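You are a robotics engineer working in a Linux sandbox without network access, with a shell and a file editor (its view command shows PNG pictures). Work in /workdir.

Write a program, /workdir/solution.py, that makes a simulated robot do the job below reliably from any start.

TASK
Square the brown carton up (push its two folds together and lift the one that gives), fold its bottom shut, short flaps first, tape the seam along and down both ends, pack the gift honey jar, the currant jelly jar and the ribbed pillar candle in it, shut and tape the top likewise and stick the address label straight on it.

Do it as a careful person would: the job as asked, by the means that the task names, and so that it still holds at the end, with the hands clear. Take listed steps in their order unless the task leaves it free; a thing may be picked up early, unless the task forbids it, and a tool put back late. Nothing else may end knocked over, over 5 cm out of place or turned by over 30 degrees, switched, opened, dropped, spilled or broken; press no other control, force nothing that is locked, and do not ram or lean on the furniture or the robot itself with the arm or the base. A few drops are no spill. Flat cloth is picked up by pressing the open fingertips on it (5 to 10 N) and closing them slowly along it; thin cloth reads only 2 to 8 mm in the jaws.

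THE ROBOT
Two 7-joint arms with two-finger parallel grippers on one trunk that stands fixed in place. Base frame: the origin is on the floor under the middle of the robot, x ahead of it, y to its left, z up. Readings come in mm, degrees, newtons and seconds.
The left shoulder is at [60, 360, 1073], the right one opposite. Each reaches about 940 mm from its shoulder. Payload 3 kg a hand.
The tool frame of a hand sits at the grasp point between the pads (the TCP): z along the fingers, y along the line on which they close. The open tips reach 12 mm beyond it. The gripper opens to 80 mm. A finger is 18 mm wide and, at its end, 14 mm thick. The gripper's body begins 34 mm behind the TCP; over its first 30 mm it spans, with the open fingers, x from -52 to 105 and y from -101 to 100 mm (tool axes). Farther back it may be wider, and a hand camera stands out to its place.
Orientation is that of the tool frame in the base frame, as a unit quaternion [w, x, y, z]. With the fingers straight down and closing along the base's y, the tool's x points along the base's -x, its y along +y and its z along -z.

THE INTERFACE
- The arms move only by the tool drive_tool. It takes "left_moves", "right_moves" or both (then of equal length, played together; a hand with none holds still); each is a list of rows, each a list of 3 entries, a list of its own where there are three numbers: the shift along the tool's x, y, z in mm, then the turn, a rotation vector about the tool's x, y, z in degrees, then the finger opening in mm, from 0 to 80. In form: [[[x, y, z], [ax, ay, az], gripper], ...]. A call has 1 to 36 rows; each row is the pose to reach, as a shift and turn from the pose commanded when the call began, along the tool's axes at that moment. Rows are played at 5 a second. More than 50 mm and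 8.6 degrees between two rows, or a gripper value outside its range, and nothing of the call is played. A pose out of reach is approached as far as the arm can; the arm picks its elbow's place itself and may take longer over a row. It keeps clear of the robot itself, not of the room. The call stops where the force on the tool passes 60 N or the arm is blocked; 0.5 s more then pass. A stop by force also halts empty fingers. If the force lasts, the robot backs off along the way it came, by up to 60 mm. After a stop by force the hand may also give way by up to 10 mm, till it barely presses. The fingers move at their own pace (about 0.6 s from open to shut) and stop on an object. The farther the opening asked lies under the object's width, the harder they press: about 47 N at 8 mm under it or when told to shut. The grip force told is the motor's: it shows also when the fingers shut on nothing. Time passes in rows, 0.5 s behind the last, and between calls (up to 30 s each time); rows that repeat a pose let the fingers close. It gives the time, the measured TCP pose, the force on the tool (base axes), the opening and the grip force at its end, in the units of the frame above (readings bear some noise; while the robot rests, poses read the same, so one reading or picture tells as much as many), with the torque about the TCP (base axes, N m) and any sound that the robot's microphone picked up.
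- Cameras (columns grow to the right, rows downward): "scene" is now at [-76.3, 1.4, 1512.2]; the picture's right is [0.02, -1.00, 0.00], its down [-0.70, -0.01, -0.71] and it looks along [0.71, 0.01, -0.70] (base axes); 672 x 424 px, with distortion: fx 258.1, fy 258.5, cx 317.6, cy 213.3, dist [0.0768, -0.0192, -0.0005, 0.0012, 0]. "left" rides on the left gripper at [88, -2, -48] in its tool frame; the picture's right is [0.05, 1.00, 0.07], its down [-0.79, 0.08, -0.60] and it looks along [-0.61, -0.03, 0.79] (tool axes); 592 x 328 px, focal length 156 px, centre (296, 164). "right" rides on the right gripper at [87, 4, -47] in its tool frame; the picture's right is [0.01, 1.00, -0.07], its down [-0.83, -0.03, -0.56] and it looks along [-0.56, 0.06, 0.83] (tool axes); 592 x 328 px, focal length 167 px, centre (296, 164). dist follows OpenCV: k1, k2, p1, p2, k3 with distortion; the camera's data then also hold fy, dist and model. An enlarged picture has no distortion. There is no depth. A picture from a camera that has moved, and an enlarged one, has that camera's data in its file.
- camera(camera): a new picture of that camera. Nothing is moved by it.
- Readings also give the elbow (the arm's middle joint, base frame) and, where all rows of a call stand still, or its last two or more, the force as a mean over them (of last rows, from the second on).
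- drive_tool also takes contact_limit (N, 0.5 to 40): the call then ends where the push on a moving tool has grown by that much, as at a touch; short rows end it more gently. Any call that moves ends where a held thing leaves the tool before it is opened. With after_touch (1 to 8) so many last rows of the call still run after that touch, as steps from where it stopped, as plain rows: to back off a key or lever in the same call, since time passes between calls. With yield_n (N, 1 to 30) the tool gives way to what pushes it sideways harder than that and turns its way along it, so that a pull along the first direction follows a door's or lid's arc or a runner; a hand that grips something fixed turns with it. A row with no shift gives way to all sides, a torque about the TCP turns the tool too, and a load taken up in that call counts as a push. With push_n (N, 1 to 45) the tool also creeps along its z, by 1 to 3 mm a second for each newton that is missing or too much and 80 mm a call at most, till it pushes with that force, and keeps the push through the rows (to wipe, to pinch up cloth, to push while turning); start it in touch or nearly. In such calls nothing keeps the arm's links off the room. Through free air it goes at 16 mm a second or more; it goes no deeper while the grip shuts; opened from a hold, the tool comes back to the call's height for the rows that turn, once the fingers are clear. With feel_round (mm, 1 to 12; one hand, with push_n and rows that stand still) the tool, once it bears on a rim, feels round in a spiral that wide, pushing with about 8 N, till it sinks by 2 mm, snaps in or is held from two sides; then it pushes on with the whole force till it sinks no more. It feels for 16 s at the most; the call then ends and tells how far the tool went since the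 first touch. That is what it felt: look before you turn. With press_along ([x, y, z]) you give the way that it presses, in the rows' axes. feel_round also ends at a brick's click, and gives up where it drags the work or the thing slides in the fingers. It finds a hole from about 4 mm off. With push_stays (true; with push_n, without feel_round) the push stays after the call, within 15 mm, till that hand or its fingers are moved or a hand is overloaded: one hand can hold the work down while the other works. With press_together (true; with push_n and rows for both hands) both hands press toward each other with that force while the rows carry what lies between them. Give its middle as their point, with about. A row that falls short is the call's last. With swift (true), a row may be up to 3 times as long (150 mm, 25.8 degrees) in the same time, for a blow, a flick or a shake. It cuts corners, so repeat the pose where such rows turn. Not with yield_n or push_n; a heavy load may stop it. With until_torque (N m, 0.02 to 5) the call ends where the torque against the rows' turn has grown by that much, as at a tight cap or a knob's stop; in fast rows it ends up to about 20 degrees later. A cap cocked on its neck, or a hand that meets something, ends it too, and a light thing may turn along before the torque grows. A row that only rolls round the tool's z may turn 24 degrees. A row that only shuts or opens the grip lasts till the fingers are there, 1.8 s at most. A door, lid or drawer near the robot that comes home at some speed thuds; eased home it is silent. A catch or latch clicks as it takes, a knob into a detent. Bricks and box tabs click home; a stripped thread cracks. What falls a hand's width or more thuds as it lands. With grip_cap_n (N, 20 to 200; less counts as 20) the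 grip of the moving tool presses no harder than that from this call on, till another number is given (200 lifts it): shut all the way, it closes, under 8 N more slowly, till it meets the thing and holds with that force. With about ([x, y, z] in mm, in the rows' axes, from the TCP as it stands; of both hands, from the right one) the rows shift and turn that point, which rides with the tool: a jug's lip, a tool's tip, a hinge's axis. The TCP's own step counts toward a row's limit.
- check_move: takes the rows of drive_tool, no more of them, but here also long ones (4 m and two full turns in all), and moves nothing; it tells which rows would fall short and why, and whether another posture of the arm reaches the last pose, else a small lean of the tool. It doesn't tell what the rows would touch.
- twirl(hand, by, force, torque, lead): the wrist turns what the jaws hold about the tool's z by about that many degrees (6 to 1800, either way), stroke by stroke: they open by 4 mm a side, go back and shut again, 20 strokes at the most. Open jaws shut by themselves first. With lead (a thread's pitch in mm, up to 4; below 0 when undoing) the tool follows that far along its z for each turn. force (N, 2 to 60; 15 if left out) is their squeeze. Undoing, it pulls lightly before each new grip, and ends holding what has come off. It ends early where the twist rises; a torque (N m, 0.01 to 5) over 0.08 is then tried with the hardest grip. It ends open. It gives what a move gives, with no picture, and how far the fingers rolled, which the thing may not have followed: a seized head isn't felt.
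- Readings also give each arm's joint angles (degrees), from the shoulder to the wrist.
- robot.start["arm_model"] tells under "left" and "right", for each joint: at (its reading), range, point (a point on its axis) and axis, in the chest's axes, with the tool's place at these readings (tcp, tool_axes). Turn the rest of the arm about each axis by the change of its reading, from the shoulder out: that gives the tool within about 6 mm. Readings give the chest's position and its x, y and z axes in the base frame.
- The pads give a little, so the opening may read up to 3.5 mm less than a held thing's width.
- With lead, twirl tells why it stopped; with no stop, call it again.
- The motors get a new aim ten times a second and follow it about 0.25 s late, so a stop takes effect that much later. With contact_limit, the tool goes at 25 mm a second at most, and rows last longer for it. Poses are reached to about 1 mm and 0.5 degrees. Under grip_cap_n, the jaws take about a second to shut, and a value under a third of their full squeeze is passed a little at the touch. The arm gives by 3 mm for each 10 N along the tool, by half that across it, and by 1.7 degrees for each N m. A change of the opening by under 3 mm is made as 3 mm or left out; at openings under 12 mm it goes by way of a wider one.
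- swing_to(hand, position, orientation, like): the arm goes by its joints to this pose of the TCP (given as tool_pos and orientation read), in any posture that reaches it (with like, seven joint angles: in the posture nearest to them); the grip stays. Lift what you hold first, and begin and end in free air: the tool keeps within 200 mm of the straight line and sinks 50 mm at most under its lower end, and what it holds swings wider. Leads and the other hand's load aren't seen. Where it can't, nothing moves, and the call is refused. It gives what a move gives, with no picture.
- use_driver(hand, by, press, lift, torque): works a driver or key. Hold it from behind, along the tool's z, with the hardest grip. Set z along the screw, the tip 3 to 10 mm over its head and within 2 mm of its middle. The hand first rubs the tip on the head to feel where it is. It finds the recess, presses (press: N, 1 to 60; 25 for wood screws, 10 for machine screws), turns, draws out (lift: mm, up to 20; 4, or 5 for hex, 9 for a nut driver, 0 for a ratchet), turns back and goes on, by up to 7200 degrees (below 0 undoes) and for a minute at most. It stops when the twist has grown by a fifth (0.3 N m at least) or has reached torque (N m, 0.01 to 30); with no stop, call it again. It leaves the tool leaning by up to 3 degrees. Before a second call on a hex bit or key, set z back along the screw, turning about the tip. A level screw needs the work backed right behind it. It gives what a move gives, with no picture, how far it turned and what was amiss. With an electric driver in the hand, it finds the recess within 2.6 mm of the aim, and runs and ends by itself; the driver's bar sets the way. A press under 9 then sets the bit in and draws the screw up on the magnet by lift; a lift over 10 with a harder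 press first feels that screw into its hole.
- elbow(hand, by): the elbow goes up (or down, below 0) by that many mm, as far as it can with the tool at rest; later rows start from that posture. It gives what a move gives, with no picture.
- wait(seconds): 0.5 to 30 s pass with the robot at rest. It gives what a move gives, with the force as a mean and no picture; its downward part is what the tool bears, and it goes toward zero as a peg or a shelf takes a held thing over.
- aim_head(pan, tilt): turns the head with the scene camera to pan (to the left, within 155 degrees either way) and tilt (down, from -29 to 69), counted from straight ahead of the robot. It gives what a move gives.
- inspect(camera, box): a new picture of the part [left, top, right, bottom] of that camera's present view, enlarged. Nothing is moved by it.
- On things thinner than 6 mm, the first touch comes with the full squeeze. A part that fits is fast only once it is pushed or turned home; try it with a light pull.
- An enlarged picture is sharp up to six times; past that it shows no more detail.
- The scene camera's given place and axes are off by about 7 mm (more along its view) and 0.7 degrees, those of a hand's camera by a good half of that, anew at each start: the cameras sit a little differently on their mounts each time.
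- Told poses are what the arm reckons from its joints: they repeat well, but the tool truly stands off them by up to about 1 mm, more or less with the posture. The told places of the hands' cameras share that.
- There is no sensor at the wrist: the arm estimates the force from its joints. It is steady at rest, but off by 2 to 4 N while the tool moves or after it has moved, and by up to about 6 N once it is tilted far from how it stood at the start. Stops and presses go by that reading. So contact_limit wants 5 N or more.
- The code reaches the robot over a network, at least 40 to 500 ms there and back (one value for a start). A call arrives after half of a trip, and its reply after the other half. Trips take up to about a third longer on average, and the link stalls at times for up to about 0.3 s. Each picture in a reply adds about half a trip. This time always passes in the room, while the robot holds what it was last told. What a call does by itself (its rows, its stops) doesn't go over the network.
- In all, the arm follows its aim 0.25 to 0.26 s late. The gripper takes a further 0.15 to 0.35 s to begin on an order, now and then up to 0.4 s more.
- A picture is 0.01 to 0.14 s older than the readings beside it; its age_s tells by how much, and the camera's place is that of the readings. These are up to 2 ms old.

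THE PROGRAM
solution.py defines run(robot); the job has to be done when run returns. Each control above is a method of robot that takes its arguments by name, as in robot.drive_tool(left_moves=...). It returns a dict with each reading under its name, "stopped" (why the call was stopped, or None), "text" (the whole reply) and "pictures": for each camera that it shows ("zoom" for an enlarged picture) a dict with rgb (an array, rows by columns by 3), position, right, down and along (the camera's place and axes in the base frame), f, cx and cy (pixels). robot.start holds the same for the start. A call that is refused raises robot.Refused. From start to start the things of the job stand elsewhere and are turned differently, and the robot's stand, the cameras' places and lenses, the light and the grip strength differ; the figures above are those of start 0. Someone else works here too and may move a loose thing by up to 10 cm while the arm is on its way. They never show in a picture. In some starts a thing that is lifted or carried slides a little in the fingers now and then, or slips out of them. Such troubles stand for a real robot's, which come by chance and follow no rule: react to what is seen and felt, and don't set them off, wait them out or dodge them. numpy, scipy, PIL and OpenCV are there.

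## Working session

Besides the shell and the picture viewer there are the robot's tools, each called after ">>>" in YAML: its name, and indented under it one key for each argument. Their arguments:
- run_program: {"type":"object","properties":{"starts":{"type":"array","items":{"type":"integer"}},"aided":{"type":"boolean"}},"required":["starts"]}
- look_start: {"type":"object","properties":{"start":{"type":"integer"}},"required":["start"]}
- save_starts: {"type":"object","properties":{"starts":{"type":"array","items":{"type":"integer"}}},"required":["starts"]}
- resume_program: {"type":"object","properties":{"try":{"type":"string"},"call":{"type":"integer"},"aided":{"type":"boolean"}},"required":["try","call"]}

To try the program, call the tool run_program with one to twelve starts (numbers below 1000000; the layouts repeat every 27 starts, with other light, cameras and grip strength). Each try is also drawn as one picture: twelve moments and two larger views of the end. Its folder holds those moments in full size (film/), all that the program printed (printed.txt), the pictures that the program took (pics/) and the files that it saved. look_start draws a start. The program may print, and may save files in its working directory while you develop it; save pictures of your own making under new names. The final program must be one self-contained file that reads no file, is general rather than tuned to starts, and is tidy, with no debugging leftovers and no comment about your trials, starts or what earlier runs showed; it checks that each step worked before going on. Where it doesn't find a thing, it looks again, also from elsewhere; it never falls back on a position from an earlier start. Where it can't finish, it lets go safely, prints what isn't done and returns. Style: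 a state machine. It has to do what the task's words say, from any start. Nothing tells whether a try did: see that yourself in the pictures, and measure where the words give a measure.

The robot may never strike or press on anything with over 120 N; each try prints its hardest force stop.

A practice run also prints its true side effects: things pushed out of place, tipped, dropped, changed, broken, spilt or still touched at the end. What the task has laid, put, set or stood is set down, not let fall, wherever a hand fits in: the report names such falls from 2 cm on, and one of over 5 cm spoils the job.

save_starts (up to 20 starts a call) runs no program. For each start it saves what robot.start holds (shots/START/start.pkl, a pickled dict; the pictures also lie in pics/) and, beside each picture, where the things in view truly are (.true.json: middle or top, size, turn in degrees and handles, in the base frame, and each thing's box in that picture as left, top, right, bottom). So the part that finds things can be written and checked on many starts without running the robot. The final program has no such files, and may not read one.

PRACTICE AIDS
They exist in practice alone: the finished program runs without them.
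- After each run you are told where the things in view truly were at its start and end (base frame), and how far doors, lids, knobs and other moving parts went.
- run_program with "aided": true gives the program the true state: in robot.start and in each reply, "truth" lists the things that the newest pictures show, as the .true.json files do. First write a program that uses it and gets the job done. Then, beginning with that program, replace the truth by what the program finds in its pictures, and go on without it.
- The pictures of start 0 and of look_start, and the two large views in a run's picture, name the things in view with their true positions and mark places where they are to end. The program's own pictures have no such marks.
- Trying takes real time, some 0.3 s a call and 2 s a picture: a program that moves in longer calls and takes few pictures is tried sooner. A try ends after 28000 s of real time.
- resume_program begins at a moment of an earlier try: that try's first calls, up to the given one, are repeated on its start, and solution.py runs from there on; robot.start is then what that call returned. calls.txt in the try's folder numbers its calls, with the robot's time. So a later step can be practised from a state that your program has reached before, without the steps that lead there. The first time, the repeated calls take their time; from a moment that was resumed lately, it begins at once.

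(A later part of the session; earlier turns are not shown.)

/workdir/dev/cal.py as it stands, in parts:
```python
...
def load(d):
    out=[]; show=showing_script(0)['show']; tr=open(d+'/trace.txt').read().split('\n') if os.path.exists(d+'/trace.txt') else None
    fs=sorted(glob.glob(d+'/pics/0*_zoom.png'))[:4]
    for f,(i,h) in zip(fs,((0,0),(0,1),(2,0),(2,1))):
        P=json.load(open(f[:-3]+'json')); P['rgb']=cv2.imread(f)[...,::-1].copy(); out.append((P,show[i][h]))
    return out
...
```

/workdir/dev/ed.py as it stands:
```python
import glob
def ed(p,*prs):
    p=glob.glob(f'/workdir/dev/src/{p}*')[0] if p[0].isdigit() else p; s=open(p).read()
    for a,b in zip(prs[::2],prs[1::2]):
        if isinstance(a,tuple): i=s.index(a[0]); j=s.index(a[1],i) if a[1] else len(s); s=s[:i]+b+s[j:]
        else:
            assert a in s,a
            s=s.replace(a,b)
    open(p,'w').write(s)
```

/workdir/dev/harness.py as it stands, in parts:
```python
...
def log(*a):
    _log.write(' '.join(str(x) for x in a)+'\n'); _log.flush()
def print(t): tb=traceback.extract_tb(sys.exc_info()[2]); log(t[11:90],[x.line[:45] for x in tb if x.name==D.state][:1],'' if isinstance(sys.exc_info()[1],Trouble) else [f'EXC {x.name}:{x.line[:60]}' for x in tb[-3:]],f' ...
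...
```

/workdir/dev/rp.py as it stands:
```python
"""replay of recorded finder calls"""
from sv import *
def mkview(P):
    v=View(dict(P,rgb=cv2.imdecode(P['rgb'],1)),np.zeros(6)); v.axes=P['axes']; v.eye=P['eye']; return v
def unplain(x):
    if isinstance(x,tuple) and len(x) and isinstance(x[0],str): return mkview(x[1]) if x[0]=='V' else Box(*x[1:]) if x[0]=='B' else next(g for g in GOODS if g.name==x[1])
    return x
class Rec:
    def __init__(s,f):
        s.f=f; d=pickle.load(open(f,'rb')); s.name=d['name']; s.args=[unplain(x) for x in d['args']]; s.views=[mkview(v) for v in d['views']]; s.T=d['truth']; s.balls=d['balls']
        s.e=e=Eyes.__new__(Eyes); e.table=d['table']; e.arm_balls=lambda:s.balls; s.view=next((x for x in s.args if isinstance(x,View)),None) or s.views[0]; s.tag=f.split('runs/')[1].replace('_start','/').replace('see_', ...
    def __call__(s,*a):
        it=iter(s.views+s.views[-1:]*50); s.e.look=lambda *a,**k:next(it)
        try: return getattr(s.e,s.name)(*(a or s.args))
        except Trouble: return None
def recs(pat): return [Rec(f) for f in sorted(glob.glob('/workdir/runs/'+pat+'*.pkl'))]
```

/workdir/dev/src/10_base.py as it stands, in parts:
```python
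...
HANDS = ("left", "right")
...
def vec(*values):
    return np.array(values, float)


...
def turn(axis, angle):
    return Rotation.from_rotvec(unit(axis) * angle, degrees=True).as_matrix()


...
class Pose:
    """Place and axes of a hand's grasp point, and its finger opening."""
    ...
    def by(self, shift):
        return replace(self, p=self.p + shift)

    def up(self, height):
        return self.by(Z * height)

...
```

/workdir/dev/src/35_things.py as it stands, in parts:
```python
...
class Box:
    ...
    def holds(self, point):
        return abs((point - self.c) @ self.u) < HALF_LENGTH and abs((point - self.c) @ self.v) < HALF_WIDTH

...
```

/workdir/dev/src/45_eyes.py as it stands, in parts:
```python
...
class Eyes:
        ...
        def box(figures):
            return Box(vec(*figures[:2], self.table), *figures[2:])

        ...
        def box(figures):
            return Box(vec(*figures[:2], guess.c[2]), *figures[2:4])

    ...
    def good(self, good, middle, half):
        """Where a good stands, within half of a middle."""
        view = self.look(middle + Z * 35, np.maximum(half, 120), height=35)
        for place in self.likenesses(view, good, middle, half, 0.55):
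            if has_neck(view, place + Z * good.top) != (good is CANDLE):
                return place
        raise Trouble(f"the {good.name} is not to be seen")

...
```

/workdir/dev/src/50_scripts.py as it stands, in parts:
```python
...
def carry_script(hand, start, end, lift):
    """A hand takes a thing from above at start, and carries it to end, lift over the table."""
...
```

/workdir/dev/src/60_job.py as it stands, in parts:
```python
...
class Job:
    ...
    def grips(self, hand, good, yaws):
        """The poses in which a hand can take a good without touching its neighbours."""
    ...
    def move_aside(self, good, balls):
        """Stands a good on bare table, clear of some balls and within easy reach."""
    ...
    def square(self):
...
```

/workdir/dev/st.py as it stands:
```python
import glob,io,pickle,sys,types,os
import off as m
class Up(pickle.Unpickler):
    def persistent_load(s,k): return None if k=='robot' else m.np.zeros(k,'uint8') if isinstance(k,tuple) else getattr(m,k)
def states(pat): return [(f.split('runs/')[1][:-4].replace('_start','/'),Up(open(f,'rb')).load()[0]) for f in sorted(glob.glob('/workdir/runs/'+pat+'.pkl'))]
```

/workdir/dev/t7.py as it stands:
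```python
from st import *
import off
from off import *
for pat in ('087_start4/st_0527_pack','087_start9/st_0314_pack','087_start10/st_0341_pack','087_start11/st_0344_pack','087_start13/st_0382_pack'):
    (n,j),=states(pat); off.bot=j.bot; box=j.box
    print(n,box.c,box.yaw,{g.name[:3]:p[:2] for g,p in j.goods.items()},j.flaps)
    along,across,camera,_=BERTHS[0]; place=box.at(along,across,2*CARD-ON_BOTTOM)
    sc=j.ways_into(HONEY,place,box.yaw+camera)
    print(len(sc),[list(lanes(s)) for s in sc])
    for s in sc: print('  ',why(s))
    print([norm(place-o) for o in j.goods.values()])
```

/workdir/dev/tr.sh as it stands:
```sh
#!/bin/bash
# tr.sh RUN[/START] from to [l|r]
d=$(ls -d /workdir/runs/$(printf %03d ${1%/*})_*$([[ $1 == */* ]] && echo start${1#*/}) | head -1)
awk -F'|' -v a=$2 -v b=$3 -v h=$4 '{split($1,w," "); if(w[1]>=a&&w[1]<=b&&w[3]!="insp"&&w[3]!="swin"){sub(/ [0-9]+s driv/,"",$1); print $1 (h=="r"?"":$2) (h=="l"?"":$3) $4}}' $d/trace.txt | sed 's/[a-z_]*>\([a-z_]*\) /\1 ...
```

```bash
cd /workdir/dev; cat > e1.py <<'EOF'
from ed import ed
ed('50','''def carry_script(hand, start, end, lift):
    """A hand takes a thing from above at start, and carries it to end, lift over the table."""
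''','''def carry_script(hand, start, goal, spin, lift):
    """A hand takes a thing from above at start, lifts it, and carries it to goal, turning it by spin."""
    end = Pose(goal, turn(Z, spin) @ start.R, 0)
    midway = Pose((start.p + goal) / 2, turn(Z, spin / 2) @ start.R, 0)
''','''[start.up(lift), end.up(start.p[2] + lift - end.p[2])]''','''[start.up(lift), midway.up(lift), end.up(lift)]''')
ed('60','''carry_script("left", grip, grip.by(goal - place), 100)''','''carry_script("left", grip, goal + Z * good.grip, 0, 100)''',
('        yaws = [box.yaw] if box.holds','                for hand in sorted(HANDS'),'''        spins = (camera - box.yaw) % 360 - vec(0, 360) if box.holds(start) else vec(0, 45, -45, 90, -90, 180, -180)
        return [carry_script(hand, grip, place + Z * good.grip, camera - yaw, 186)
''','self.grips(hand, good, yaws)]\n\n    def pack','self.grips(hand, good, camera - spins)]\n\n    def pack')
EOF
python e1.py; python t7.py
```

```text
087/4/st_0527_pack [ 679. -157.  790.] -29.278217217882847 {'hon': array([ 630., -138.]), 'jel': array([572., 220.]), 'pil': array([746., 155.])} [-19.   1. -59. -75.]
4 [['right'], ['right'], ['left'], ['left']]
   -374 | right -374 (j7 0 @carry2; trunk 97 @aloft)
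   22 | right 57 (j2 57 @lower0; trunk 84 @leave0)
   -87 | left -87 (j4 -18 @leave0; trunk -1 @lift0)
   -691 | left -691 (j4 -5 @carry2; trunk 64 @carry2)
[99.06099828501969, 431.6686440017, 342.92024492578236]
087/9/st_0314_pack [ 687. -158.  780.] -27.643785715787526 {'hon': array([ 637., -140.]), 'jel': array([756., 193.]), 'pil': array([640., 314.])} [-19.   1. -52. -71.]
4 [['right'], ['right'], ['left'], ['left']]
   -387 | right -387 (j7 0 @carry2; trunk 160 @carry0)
   22 | right 54 (j2 54 @lower0; trunk 82 @leave0)
   -112 | left -112 (j4 -7 @lower0; trunk 43 @carry2)
   -705 | left -705 (j4 -2 @carry1; trunk 70 @leave0)
[99.38712239779704, 380.505169493966, 507.9520554571853]
087/10/st_0341_pack [ 678. -156.  790.] -28.755614508354693 {'hon': array([ 629., -139.]), 'jel': array([655., 201.]), 'pil': array([601., 277.])} [-19.   1. -52. -70.]
4 [['right'], ['right'], ['left'], ['left']]
   -376 | right -376 (j7 0 @carry2; trunk 97 @aloft)
   22 | right 57 (j4 57 @aloft; trunk 88 @leave0)
   -94 | left -94 (j4 -16 @carry1; trunk 23 @reach1)
   -684 | left -684 (j4 -7 @leave0; trunk 58 @leave0)
[99.28622754497714, 392.0557732512273, 477.3173905242645]
087/11/st_0344_pack [ 667. -159.  781.] -28.090932811927388 {'hon': array([ 617., -141.]), 'jel': array([646., 228.]), 'pil': array([585., 163.])} [-18.   1. -52. -71.]
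4 [['right'], ['right'], ['left'], ['left']]
   -373 | right -373 (j7 0 @carry2; trunk 98 @aloft)
   22 | right 56 (j4 56 @aloft; trunk 82 @leave0)
   -72 | left -72 (j4 -6 @lower0; trunk 39 @carry1)
   -667 | left -667 (j4 -7 @carry2; trunk 60 @carry2)
[98.7374460976551, 419.5422839903433, 370.31868738992796]
087/13/st_0382_pack [ 659. -196.  788.] -28.00956887585528 {'hon': array([ 610., -179.]), 'jel': array([626., 164.]), 'pil': array([632., 262.])} [-19.   1. -50. -71.]
4 [['right'], ['right'], ['left'], ['left']]
   -381 | right -381 (j7 0 @carry1; trunk 100 @aloft)
   22 | right 53 (j4 53 @approach1; trunk 93 @leave0)
   -124 | left -124 (j4 -19 @lower0; trunk 33 @carry2)
   -702 | left -702 (j4 -15 @carry1; trunk 19 @reach1)
[98.95360545082275, 395.65649839943035, 490.88155459027536]
```

```bash
cd /workdir/dev; cat > e1.py <<'EOF'
from ed import ed
ed('60','camera - yaw, 186)','camera - yaw, 190)','self.move_aside(waiting[0], ','self.move_aside(waiting[-1], ',
'goal + Z * good.grip, 0, 100)','goal + Z * good.grip, 0, 190 if self.bottom_shut else 100)')
EOF
python e1.py; cat pv.py vg.py; ls ../runs/087_start3/see_039[89]* ../runs/087_start6/see_042[0-4]* ../runs/087_start10/see_037* ../runs/087_start9/see_036*; sed -n '/^def round_tops/,/^def lying_outline/p' src/40_vision.py
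```

```text
#!/usr/bin/env python3
"""pv.py [-c cols] [-w w] globs-of-see-pickles -> /tmp/m.png (last view of each)"""
import sys,glob,pickle,cv2,os,subprocess
a=sys.argv[1:]; o=[]
while a[0][0]=='-': o+=a[:2]; a=a[2:]
fs=[]
for g in a:
    for f in sorted(glob.glob('/workdir/runs/'+g+'*.pkl')):
        d=pickle.load(open(f,'rb')); v=(d['views'] or [x[1] for x in d['args'] if isinstance(x,tuple) and x[0]=='V'])[-1]
        n='/tmp/'+f.split('/')[-2].replace('_start','s')+'_'+os.path.basename(f)[4:13]+'.png'; cv2.imwrite(n,cv2.imdecode(v['rgb'],1)[...,::-1]); fs.append(n)
subprocess.run(['python','/workdir/dev/mont.py',*o,*fs],stdout=subprocess.DEVNULL)
from rp import *
ims=[]
for pat in sys.argv[1:]:
  a,b,c=pat.split('/')
  for r in recs(f'0{a}_start{b}/see_{int(c):04d}_good'):
    a=r.args if r.name=='good' else r.args[1:]; good,middle=a[:2]; v=r.view; im=v.picture['rgb'][...,::-1].copy()
    def sc(top): return next((round(float(l),2) for l in np.arange(1,0,-.02) if round_tops(v,(top+Z*good.top)[None],good.radius,COLOURED[good],l)),0)
    for q in r.e.likenesses(v,good,middle,(240,340) if r.name=='good' else 125,0.35):
        for s in ring(range(0,360,24)): cv2.circle(im,tuple(v.pixel(q+Z*good.top+s*good.radius).astype(int).tolist()),1,(255,0,0),-1)
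        cv2.putText(im,f'{sc(q):.2f}',tuple(v.pixel(q+Z*good.top).astype(int).tolist()),0,.45,(0,255,0),1)
    cv2.putText(im,pat+good.name,(0,14),0,.5,(0,255,255),1); ims.append(cv2.resize(im,(520,310)))
while len(ims)%3: ims.append(ims[0]*0)
cv2.imwrite('/tmp/m.png',np.vstack([np.hstack(ims[i:i+3]) for i in range(0,len(ims),3)]))
../runs/087_start10/see_0370_good_hon.pkl
../runs/087_start10/see_0372_good_hon.pkl
../runs/087_start6/see_0420_good_hon.pkl
../runs/087_start6/see_0424_good_below_hon.pkl
../runs/087_start9/see_0360_good_below_hon.pkl
../runs/087_start9/see_0363_upright_carton_.pkl
../runs/087_start9/see_0364_good_jel.pkl
../runs/087_start9/see_0365_good_pil.pkl
../runs/087_start9/see_0369_good_below_hon.pkl
def round_tops(view, places, radius, coloured, least):
    """Those of the places that are the top of a plain coloured cylinder, the clearest first; glare may whiten a part."""
    def around(radius, down=0, every=1):
        return view.colour(places[:, None] + spokes[::every] * radius - Z * down)

    places, spokes = places.reshape(-1, 3), ring(range(0, 360, 12))
    places = places[(coloured(around(0.7 * radius, every=5)).mean(1) > 0.6) & view.shows(places)]
    side = around(radius - 3, 8)
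    places = places[(coloured(side) | (side[..., 0] > GLARE)).mean(1) > 0.92]
    inside = around(0.75 * radius)
    own = np.median(inside, 1, keepdims=True)
    plain = 1 - contrast(inside[..., :2], own[..., :2], 0.3).mean(1)
    far = (places - view.eye)[:, :2] @ spokes[:, :2].T > 0
    rim = (contrast(around(radius - 1.3), around(radius + 1.3), 0.2) * np.where(far, 1.6, 0.4)).mean(1)
    apart = 2 * (contrast(around(radius + 4), own, 0.6) * far).mean(1)
    light = own[:, 0, 0] > np.median(view.logs[::8, ::8, 0]) - 0.2
    score, found = plain * rim * np.sqrt(apart) * light, []
    for i in np.argsort(-score)[:(score > least).sum()]:
        if all(norm(places[i] - other) > 2.1 * radius for other in found):
            found.append(places[i])
    return found


def has_neck(view, top):
    """Whether the colour changes down the side under a round top, as on a jar but not on a candle."""
    sides = top + ring(azimuth(view.eye - top) + np.arange(-60, 61, 15)) * 22
    green = view.colour(sides[:, None] - np.arange(10, 35)[:, None] * Z)[..., 1]
    return np.sort(np.ptp(green, axis=1))[:5].mean() > 0.22


def light_oblongs(view, points, level, step):
    """The patches among level points that are lighter than level and have the label's size."""
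    light = broad(ndimage.binary_fill_holes(view.colour(points).min(-1) > level), 9 / step)
    for patch in patches(light, points, 7000 / step ** 2):
        middle, yaw, length, width = rectangle(patch)
        if abs(length / 2 - LABEL_HALF_LENGTH) < 6 and abs(width / 2 - LABEL_HALF_WIDTH) < 5:
            yield Box(middle, yaw)


def lightness_beside(view, label, wider):
    """How light it is along the long sides of a label's place, this far outside them."""
    spots = [label.at(along, side * (LABEL_HALF_WIDTH + wider)) for side in (-1, 1) for along in range(-50, 51, 10)]
    return np.median(np.exp(view.colour(np.array(spots)).min(-1)))


def shows_tape(view, box, spots):
    """Whether spots (along, up) on the carton's middle line are more orange than the card on both sides."""
    def orange(across):
        return view.colour(np.array([box.at(along, across, up) for along, up in spots])) @ vec(1, 0, -1)

    return (np.minimum(orange(-5), orange(5)) > (orange(-52) + orange(52)) / 2 + 0.2).mean() > 0.85


# ---------------------------------------------------------------- fitting the carton to a picture

def slabs(box, upper, lower):
    """Walls and flaps of an upright carton, each as a corner and three edges; upper and lower are flap angles."""
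    parts = []
    for wall, up, down in zip(WALLS, upper, lower):
        half, rim = (LONG_HINGE[0], SHORT_HINGE[1]) if wall[0] else (SHORT_HINGE[0], LONG_HINGE[1])
        for angle, length, width, mirror in ((0, -2 * rim, half, 1), (up, FLAP - 1, half - 3, 1), (down, FLAP - 1, half - 3, -1)):
            spots = ((0, 0, -width), (length, 0, -width), (0, 0, width), (0, CARD, -width))
            corner, *ends = ((box.on_flap(wall, angle, *spot) - box.c) * vec(1, 1, mirror) for spot in spots)
            parts.append([box.c + corner, *(end - corner for end in ends)])
    return np.array(parts)


def lying_slabs(box):
    """The same of a carton that lies on a long wall, whose middle is box.c."""
    tube = Box(heading(box.corner) * LONG_HINGE[0] + Y * CARD, 0, box.corner)
    parts = slabs(tube, [0] * 4, [0] * 4) @ np.array([box.u, Z, -box.v])
    parts[:, 0] += box.c
    return parts


EDGE_MARKS = np.array([[(1, t, end, face), (0, 1, 0, 0)] for t in np.linspace(0.08, 0.92, 7) for end in (0, 1) for face in (0, 1)]
                      + [[(1, end, t, face), (0, 0, 1, 0)] for t in np.linspace(0.05, 0.95, 10) for end in (0, 1) for face in (0, 1)])
FREE_EDGES = EDGE_MARKS[:, 0, 1] > 0.3
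RIGHT_FLAP = slice(10, 11)
NO_SLABS = np.zeros((0, 4, 3))


def edge_marks(parts):
    """Points on the edges of slabs, and the directions of those edges."""
    return np.einsum("mek,skx->esmx", EDGE_MARKS, parts).reshape(2, -1, 3)


def hidden(points, eye, parts, balls):
    """Which points lie behind slabs or balls."""
    sight = eye - points
    sight /= np.linalg.norm(sight, axis=1, keepdims=True)
    to_slab = np.linalg.inv(parts[:, 1:])
    start, way = (points - parts[:, :1]) @ to_slab, sight @ to_slab + 1e-12
    low, high = -start / way, (1 - start) / way
    inside = np.maximum(low, high).min(2) - np.maximum(np.minimum(low, high).max(2), 0)
    aside = np.linalg.norm(np.cross(balls[:, None, :3] - points, sight), axis=2)
    before = (eye - balls[:, :3]) @ sight.T > balls[:, 3:]
    return (inside > 0.3).any(0) | (before & (aside < balls[:, 3:])).any(0)


def fit_slabs(view, shape, guess, doubt, balls):
    """The figures near guess for which the edges of shape(figures) lie on edges of the picture, and how well they do."""
    random, span = np.random.default_rng(0), np.arange(-70, 70.1, 0.5)
    figures, spread = vec(*guess), np.diag(doubt) ** 2
    for blur in (5, 2.5, 1.2, 0.6):
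        points, along = edge_marks(shape(figures))
        shown = ~hidden(points, view.eye, shape(figures), balls) & view.shows(points)
        if shown.sum() < 60:
            return figures, 0.0
        pixels = view.pixel(points[shown])
        along = view.pixel(points[shown] + 0.01 * along[shown]) - pixels
        along /= np.linalg.norm(along, axis=1, keepdims=True)
        normal = along[:, ::-1] * (1, -1)
        lines = pixels[:, None] + span[:, None] * normal[:, None]
        colours = np.mean([view.at_pixels(lines + along[:, None] * off) for off in (-3, 0, 3)], 0)
        edge = contrast(np.roll(colours, 2, 1), np.roll(colours, -2, 1), 0.15)
        edge[:, :3] = edge[:, -3:] = 0
        edge = np.sqrt(edge) * (edge == ndimage.maximum_filter1d(edge, 3, 1))
        fading = -0.5 * (np.arange(-6 * blur // 1, 6 * blur + 1) / (2 * blur)) ** 2
        near_edge = np.exp(ndimage.grey_dilation(np.log(edge + 1e-3), structure=fading[None]))
        slopes = np.array([((view.pixel(edge_marks(shape(figures + 0.1 * step))[0][shown]) - pixels) * normal).sum(1) / 0.1
                           for step in np.eye(len(figures))])
        start = figures
        for _ in range(4):
            tries = random.multivariate_normal(figures, spread, 1500)
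            columns = np.clip(np.rint(2 * (tries - start) @ slopes).astype(int) + len(span) // 2, 0, len(span) - 1)
            score = near_edge[np.arange(len(pixels)), columns].mean(1)
            best = tries[np.argsort(0.001 * (((tries - guess) / doubt) ** 2).sum(1) - score)[:60]]
            figures, spread = best[:20].mean(0), 1.3 * np.cov(best.T) + np.diag(doubt) ** 2 * (0.01 * blur) ** 2
    return figures, float(score.max())


def support(view, marks, parts, balls, shifts):
    """How well edge marks lie on edges of the picture, after each of some shifts; those behind parts do not count."""
    points, along = marks[:, ~hidden(marks[0], view.eye, parts, balls)]
    x, y = (view.pixel(points + 0.01 * along) - view.pixel(points)).T
    ways = np.rint(np.degrees(np.arctan2(y, x)) / 15).astype(int) % 12
    pixels = np.clip(view.pixel(points + shifts[:, None]), 0, view.size - 1).astype(int)
    return view.edges[ways, pixels[..., 1], pixels[..., 0]].sum(1) / max(len(marks[0]) / 5, len(points))


def lying_outline(box, good, eye):ls: cannot access '../runs/087_start3/see_039[89]*': No such file or directory
```

```bash
cd /workdir/dev; ls ../runs/087_start3/see_040*; python vg.py 87/3/401 87/6/424 87/9/369 87/10/370 87/10/372 86/14/422
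```

```text
../runs/087_start3/see_0401_good_below_hon.pkl
../runs/087_start3/see_0406_good_hon.pkl
../runs/087_start3/see_0407_good_hon.pkl
```

View /tmp/m.png

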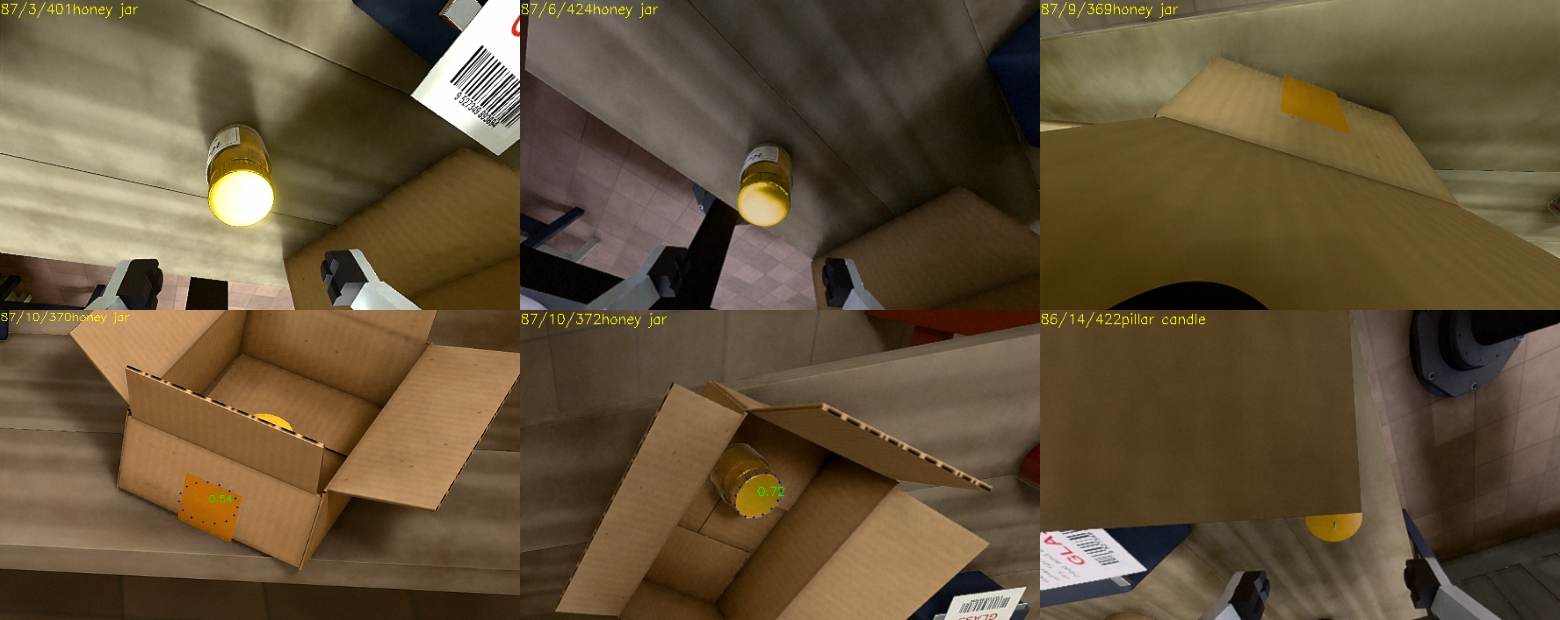

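```bash
cd /workdir/dev; ./tr.sh 87/0 78 99; grep -A3 "^=square" ../runs/087_start0/log.txt; echo; ./tr.sh 86/0 78 88;  sed -n '/    def over(angle, height)/,/^def stand_script/p' src/50_scripts.py; python pv.py -c 3 -w 500 '087_start0/see_009'
```

```text
79 square>approach_flat>swing approach l* 400,450,1300 F0,0,0 T0,0.2,0 g40.4/0 r 400,-450,1300 F1,1,0 T-0.2,-0.2,-0.1 g80/0 
82 approach_flat approach l* 672,-80,868 F0,0,1 T0.1,0.1,0.1 g40.4/0 r* 721,-457,883 F1,1,0 T-0.1,-0.1,-0.1 g80/0 
84 approach_flat approach l* 672,-81,784 F0,0,2 T0,0.1,0 g40.4/0 r* 720,-457,798 F-2,2,1 T-0.4,-0.7,-0.1 g80/0 
85 square land l* 673,-80,759 F0,0,1 T0,0.1,0.1 g40.4/0 r* 721,-457,773 F-1,3,1 T-0.3,-0.4,-0.1 g80/0 
86 square squeeze l* 676,-97,759 F-1,6,2 T-0.1,0.1,0 g40.4/0 r* 719,-441,774 F-1,-2,2 T-0.3,-0.4,-0.1 g80/0 
87 square give l* 675,-98,759 F0,0,0 T-0.1,0.1,0 g40.4/0 r* 716,-421,845 F0,2,-1 T-0.3,-0.3,-0.1 g80/0 
88 square open l* 620,-77,760 F0,-1,0 T0.1,0,0.1 g40.4/0 r* 700,-233,910 F-1,2,2 T-0.4,-0.4,-0.2 g80/0 
89 square clear l* 574,11,960 F-1,-1,0 T0.1,0,0.2 g40.4/0 r 700,-233,910 F0,2,0 T-0.3,-0.2,0 g80/0 
90 square lean l 574,11,960 F-1,-1,0 T0,0,0.2 g40.4/0 r* 678,-189,874 F-1,2,0 T-0.1,-0.4,0 g80/0 
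91 square crease l 574,11,960 F-1,-1,0 T0.1,0,0.2 g40.4/0 r* 678,-189,858 F0,3,0 T-0.5,-0.2,-0.1 g80/0 
92 square leave l 574,11,960 F-1,-1,0 T0.1,0,0.2 g40.4/0 r* 722,-278,1001 F-1,2,0 T-0.1,-0.2,-0.1 g80/0 
93 park l* 540,120,1075 F-1,-2,0 T0.2,0.1,0.1 g40.4/0 r* 636,-288,1076 F0,0,1 T-0.1,-0.1,-0.1 g80/0 
97 seek l 401,449,1300 F0,0,0 T-0.1,0.1,0 g40.4/0 r* 519,-331,1144 F2,1,0 T-0.2,0,0 g80/0 
99 seek l 401,450,1300 F0,1,0 T-0.1,0.1,-0.1 g40.4/0 r* 399,-450,1300 F0,0,1 T0,0,-0.1 g80/0 
=square@78
   lyin 693,-220,-83,88 fit 0.21 FAIL
   lyin 693,-220,-83,2 e -19,77,2,88,108 fit 0.34
=stand_up@99

79 approach_flat approach l* 673,-80,866 F-1,-1,0 T0.2,0,0.1 g40.2/0 r* 720,-457,880 F-1,1,1 T-0.1,-0.4,0.1 g80/0 
81 approach_flat approach l* 674,-80,781 F-1,0,0 T0,0,-0.1 g40.2/0 r* 721,-456,795 F0,1,-1 T-0.1,-0.3,-0.1 g80/0 
82 square land l* 674,-80,756 F-1,0,2 T0.1,0,0.1 g40.2/0 r* 721,-456,770 F0,1,0 T-0.2,-0.2,-0.1 g80/0 
83 square squeeze l* 677,-94,756 F-2,10,4 T0,0,0 g40.2/0 r* 719,-444,771 F1,-8,-2 T-0.3,-0.2,0.1 g80/0 
84 square give l* 677,-95,756 F-2,8,3 T0.1,-0.1,0.1 g40.2/0 r* 717,-424,843 F0,-6,2 T-0.4,-0.4,-0.2 g80/0 
85 square open l* 620,-78,758 F-2,1,-3 T-0.1,0,0 g40.2/0 r* 700,-231,914 F-6,2,12 T-0.7,-0.4,0 g79.6/0 
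86 square clear l* 574,12,958 F-1,-1,0 T0.1,0,0 g40.2/0 r 700,-231,914 F-6,2,11 T-0.6,-0.3,-0.1 g79.6/0 
87 square lean l 575,12,958 F-1,-1,0 T0.1,0,0 g40.2/0 r* 679,-189,874 F-2,1,5 T-0.5,-0.5,-0.2 g80/0 
88 square crease l 575,12,958 F0,-1,0 T0,0.1,0 g40.2/0 r* 680,-190,872 F3,0,2 T-0.3,-0.2,-0.1 g80/0 TOUCH
    def over(angle, height):
        return hook(lying, 108.5 + 160 * cos(min(angle, 128)), 160 * sin(angle) - 1 + height, 5.7)

    last = opening(108)[0]
    over_folds = [(stop(flat, -15, 8).up(lift), hook(flat, 282, 9.5 + lift, 9)) for lift in (110, 25, 0.2)]
    return {"approach": over_folds[:2],
            "land": over_folds[2:],
            "squeeze": [(stop(flat, 4, 8), hook(flat, 265, 9.5, 9))],
            "give": [opening(angle) for angle in (5, 10, 15, 20, 30)],
            "open": [opening(angle) for angle in (40, 50, 60, 70, 80, 90, 100, 108)],
            "clear": lefts([last.by(10 * Z - 30 * lying.u), last.by(200 * Z - 100 * lying.u)]),
            "lean": rights([over(angle, -4) for angle in (113, 120, 127, 133)]),
            "crease": rights([over(141, -4)]),
            "leave": rights([over(angle, 0) for angle in (130, 120, 110, 100, 90)] + [over(90, 30), over(90, 80)])}


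def stand_script(lying, upright, slant):
```

View /tmp/m.png

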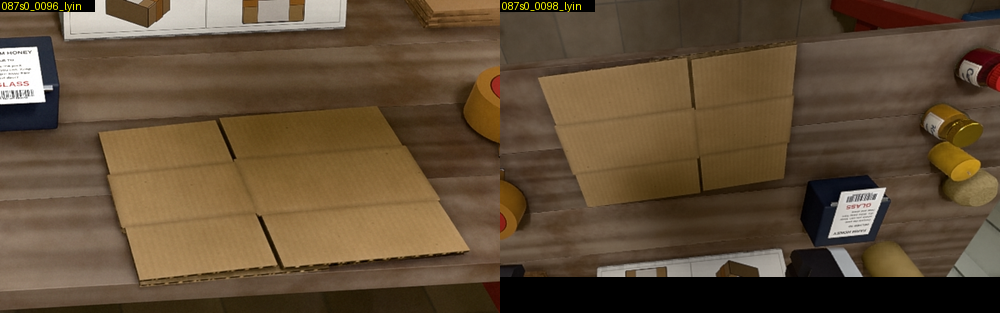

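```bash
cd /workdir/dev; cat > t7.py <<'EOF'
import glob,pickle,re
for d in sorted(glob.glob('/workdir/runs/08[467]_*')):
    f=sorted(glob.glob(d+'/see_*label_.pkl'))
    if not f: continue
    r=pickle.load(open(f[0],'rb'))
    T={}
    for g in sorted(glob.glob(d+'/see_00[23]*')): T.update(pickle.load(open(g,'rb'))['truth'])
    tr=[l for l in open(d+'/trace.txt') if 'feel_table' in l and 'driv' in l]
    print(d[14:],'%.1f'%r['table'],T['gift honey jar']['centre'][2]-35,T['brown carton inside']['top'][2]-83, 'err %.1f'%(r['table']-T['gift honey jar']['centre'][2]+35),[re.search(r'r\* (\S+ F\S+)',l).group(1) for l in tr[:3]])
EOF
python t7.py
```

```text
084_start0 743.0 743.0 743.0 err 0.0 ['758,-295,820 F1,2,0', '758,-294,768 F0,0,1', '758,-295,888 F-1,2,1']
084_start1 743.5 744.0 744.0 err -0.5 ['714,-294,820 F0,0,0', '715,-294,769 F0,1,1', '715,-294,888 F1,0,0']
084_start13 738.0 738.0 738.0 err 0.0 ['700,-387,820 F1,1,0', '700,-386,763 F1,1,1', '701,-386,882 F1,0,2']
084_start17 737.8 738.0 738.0 err -0.2 ['726,-190,820 F3,-1,0', '726,-189,763 F3,0,1', '726,-190,883 F2,-1,-1']
084_start2 749.7 749.0 750.0 err 0.7 ['685,-335,820 F-1,-1,0', '686,-335,775 F-1,0,2', '686,-335,895 F-1,-1,0']
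084_start3 738.7 739.0 740.0 err -0.3 ['686,-311,820 F-2,0,0', '686,-311,764 F0,1,0', '685,-311,884 F-1,0,-2']
084_start4 739.6 740.0 740.0 err -0.4 ['722,-285,819 F0,2,0', '722,-285,765 F0,1,1', '720,-285,884 F0,2,-2']
084_start6 746.4 747.0 747.0 err -0.6 ['738,-467,820 F1,0,0', '738,-467,772 F0,0,2', '737,-466,891 F0,0,-1']
086_start0 743.1 743.0 743.0 err 0.1 ['758,-299,819 F1,0,2', '758,-299,768 F0,0,2', '758,-298,888 F-1,1,0']
086_start1 743.4 744.0 744.0 err -0.6 ['713,-294,820 F0,0,0', '713,-294,769 F0,0,1', '713,-294,889 F1,0,0']
086_start13 737.6 738.0 738.0 err -0.4 ['702,-388,821 F2,1,1', '701,-388,763 F3,1,2', '702,-388,882 F1,0,1']
086_start14 731.5 731.0 732.0 err 0.5 ['725,-382,820 F-1,-2,-1', '726,-382,757 F-2,-2,1', '726,-382,876 F-1,-1,1']
086_start17 737.6 738.0 738.0 err -0.4 ['726,-190,820 F2,-2,1', '726,-190,763 F4,0,1', '726,-190,883 F3,0,-1']
086_start2 749.6 749.0 750.0 err 0.6 ['685,-335,820 F-1,-1,0', '686,-335,775 F1,0,2', '685,-335,895 F2,0,0']
086_start3 738.9 739.0 740.0 err -0.1 ['687,-312,821 F-2,0,1', '687,-312,764 F0,0,1', '686,-312,884 F0,0,-1']
086_start4 739.5 740.0 740.0 err -0.5 ['748,-291,819 F0,-1,-2', '749,-292,765 F1,2,0', '750,-292,884 F0,3,-2']
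086_start6 746.5 747.0 747.0 err -0.5 ['738,-466,820 F0,0,0', '739,-466,772 F0,-1,2', '738,-465,892 F0,-1,1']
086_start9 730.2 730.0 731.0 err 0.2 ['676,-118,820 F-1,0,0', '676,-118,755 F-1,-1,2', '676,-118,876 F0,0,-1']
087_start0 744.8 743.0 743.0 err 1.8 ['759,-299,821 F0,2,-2', '758,-299,770 F-1,2,2', '759,-299,890 F0,0,0']
087_start10 739.7 740.0 740.0 err -0.3 ['745,-178,820 F0,2,-1', '746,-178,765 F1,1,1', '746,-178,884 F1,0,-1']
087_start11 730.8 730.0 731.0 err 0.8 ['670,-224,820 F-2,-2,0', '671,-224,756 F-2,-1,2', '670,-224,876 F-1,0,-1']
087_start12 747.2 747.0 748.0 err 0.2 ['662,-333,821 F-2,0,0', '662,-333,772 F-2,1,2', '662,-332,891 F-2,0,1']
087_start13 737.8 738.0 738.0 err -0.2 ['703,-385,820 F1,0,2', '702,-386,763 F1,1,3', '703,-386,883 F1,0,0']
087_start2 749.9 749.0 750.0 err 0.9 ['687,-333,820 F0,0,0', '688,-333,775 F2,-1,2', '687,-334,895 F1,0,-1']
087_start3 738.9 739.0 740.0 err -0.1 ['686,-314,820 F0,0,2', '687,-314,764 F-1,0,1', '687,-314,882 F-1,0,0']
087_start4 739.5 740.0 740.0 err -0.5 ['718,-285,820 F0,0,-1', '719,-285,765 F0,3,1', '718,-284,884 F0,1,-2']
087_start5 747.8 748.0 748.0 err -0.2 ['746,-286,820 F0,1,1', '747,-285,773 F0,1,0', '746,-285,892 F0,1,0']
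087_start6 746.4 747.0 747.0 err -0.6 ['742,-467,820 F-1,0,1', '742,-466,772 F0,-1,2', '742,-466,891 F1,0,0']
087_start7 748.0 748.0 749.0 err 0.0 ['689,-311,820 F0,-1,1', '690,-311,773 F-1,0,0', '689,-312,893 F1,-1,0']
087_start9 730.0 730.0 731.0 err 0.0 ['674,-118,820 F-1,-1,0', '673,-118,755 F0,0,1', '673,-120,875 F0,0,-1']
```

```bash
cd /workdir/dev; cat > t7.py <<'EOF'
import glob,pickle,re
for d in sorted(glob.glob('/workdir/runs/08[467]_*')):
    f=sorted(glob.glob(d+'/see_*label_.pkl'))
    if not f: continue
    r=pickle.load(open(f[0],'rb')); t=r['table']
    L=[l for l in open(d+'/trace.txt') if re.search(r'square (land|squeeze|give|open)',l)][:4]
    if not L: continue
    o=[]
    for l in L:
        m=re.findall(r'[lr]\* \S+,(\d+) F(\S+)',l); o.append(' '.join(f'{int(z)-t:.0f}:{F}' if len(o)<2 else F for z,F in m))
    lg=open(d+'/log.txt').read(); 
    print(d[14:].replace('_start','/'),' | '.join(o),re.findall(r'=square@\d+\n.*?( e .*fit \S+)',lg)[:1])
EOF
python t7.py
```

```text
084/1 14:1,2,0 28:-1,0,-1 | 14:-1,11,3 28:1,-10,-1 | 1,8,2 2,-8,1 | -1,3,0 0,0,6 [' e 1,-1,-0,-1,-4 fit 0.44']
084/13 14:1,2,1 28:0,1,2 | 14:0,14,4 29:1,-11,0 | 1,11,3 0,-8,3 | 0,2,-2 -6,1,18 [' e -0,-0,0,0,-4 fit 0.57']
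084/17 14:-1,0,2 27:2,0,0 | 13:-2,10,4 27:4,-9,0 | -1,9,3 2,-10,2 | -1,2,0 1,0,10 [' e -0,-1,-0,0,-6 fit 0.53']
084/2 13:0,1,1 28:2,0,1 | 13:-1,10,1 28:1,-8,-1 | -1,9,1 2,-7,0 | -1,2,-2 0,0,9 [' e -0,-0,-0,-0,-5 fit 0.53']
084/3 14:0,2,0 28:0,0,1 | 14:-3,12,3 28:2,-11,0 | -3,10,2 1,-7,1 | 0,3,-3 -2,0,10 [' e 1,-0,-1,-0,-7 fit 0.56']
084/4 14:-1,1,0 28:1,2,2 | 13:-5,8,2 29:4,-6,-2 | -3,6,0 4,-5,0 | -1,2,-1 0,2,10 [' e -1,-1,-0,-0,-6 fit 0.45']
084/6 14:0,1,1 28:0,-1,1 | 14:0,10,3 29:0,-9,0 | 1,7,2 1,-8,1 | 1,3,-1 0,-1,8 [' e 0,-1,-1,-0,-5 fit 0.56']
086/0 13:-1,0,2 27:0,1,0 | 13:-2,10,4 28:1,-8,-2 | -2,8,3 0,-6,2 | -2,1,-3 -6,2,12 [' e -0,0,0,-0,-6 fit 0.48']
086/1 14:0,1,4 28:0,-1,-1 | 15:-2,11,5 28:2,-11,-1 | 0,7,4 2,-8,2 | 0,0,3 -1,0,5 [' e 1,-1,-1,-1,-4 fit 0.45']
086/13 14:1,2,1 28:0,1,2 | 14:1,12,2 28:2,-8,0 | 2,10,2 0,-6,2 | 1,3,-2 -3,1,11 [' e 0,-0,-0,-0,-4 fit 0.56']
086/14 14:-2,1,3 28:-1,-1,0 | 14:-8,11,5 30:5,-9,0 | -4,6,3 4,-8,1 | 1,0,1 -2,0,5 [' e 1,1,-0,1,-4 fit 0.55']
086/17 13:-1,0,0 28:1,-1,0 | 13:-3,9,2 28:3,-7,-2 | -2,7,2 3,-8,1 | 0,1,0 0,1,10 [' e -5,-0,-0,0,0 fit 0.43']
086/3 14:0,2,1 28:0,-1,-1 | 14:-1,10,5 29:2,-8,0 | -1,10,4 1,-7,1 | 0,2,-1 -2,1,8 [' e 1,-1,-1,-0,-8 fit 0.59']
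087/0 14:0,0,1 28:-1,3,1 | 14:-1,6,2 29:-1,-2,2 | 0,0,0 0,2,-1 | 0,-1,0 -1,2,2 []
087/10 13:2,2,0 28:1,1,0 | 13:0,12,2 28:0,-9,0 | 2,8,0 2,-7,0 | 2,1,-1 -3,0,10 [' e -1,-1,-0,0,-3 fit 0.56']
087/11 13:0,0,0 27:0,-1,1 | 13:-3,8,1 28:2,-9,0 | -3,6,0 1,-8,1 | 0,0,-2 -3,0,7 [' e 1,1,-0,-0,-5 fit 0.52']
087/12 14:-1,-1,1 28:-1,1,2 | 14:-5,11,2 29:5,-10,2 | -3,8,1 3,-9,4 | 0,0,-2 0,0,6 [' e -0,0,-1,0,-6 fit 0.56']
087/13 14:2,1,1 27:0,2,2 | 14:2,11,3 28:1,-6,0 | 2,8,3 1,-7,2 | 1,3,0 -6,2,24 [' e -0,-1,-0,0,-4 fit 0.55']
087/2 13:0,0,2 28:0,0,0 | 13:-1,10,1 28:2,-8,0 | 0,7,0 2,-7,0 | 2,1,-2 0,0,7 [' e 1,-1,-0,-0,-4 fit 0.53']
087/3 14:-1,1,2 27:-1,-2,-1 | 14:-2,9,4 28:1,-8,-2 | 0,6,3 0,-8,3 | 2,0,2 -3,2,10 [' e 1,-0,-1,-0,-7 fit 0.59']
087/4 14:0,1,2 28:2,2,-1 | 14:-6,10,4 30:6,-8,-2 | -3,6,3 6,-6,-1 | 0,0,-1 1,2,6 [' e -1,-0,-0,0,-6 fit 0.47']
087/5 13:0,-1,-1 27:1,2,1 | 13:-4,6,2 28:3,-7,0 | 0,4,1 1,-6,3 | 0,-2,1 0,2,6 [' e -0,-0,-0,0,-6 fit 0.53']
087/6 14:-1,0,1 29:0,-1,1 | 15:-1,8,3 29:0,-10,0 | 1,6,3 0,-8,1 | 0,2,0 -1,-1,9 [' e -0,-1,-1,-1,-6 fit 0.57']
087/7 14:0,1,1 29:-4,1,1 | 14:-1,10,2 29:-1,-8,-1 | 0,7,0 -2,-7,4 | -2,1,-3 -4,-2,6 [' e 1,-0,-1,0,-6 fit 0.52']
087/9 14:1,0,0 28:-1,0,1 | 14:0,8,1 28:0,-9,0 | 0,6,1 0,-6,0 | 1,1,1 0,1,6 [' e 1,-0,-1,-0,-5 fit 0.52']
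```

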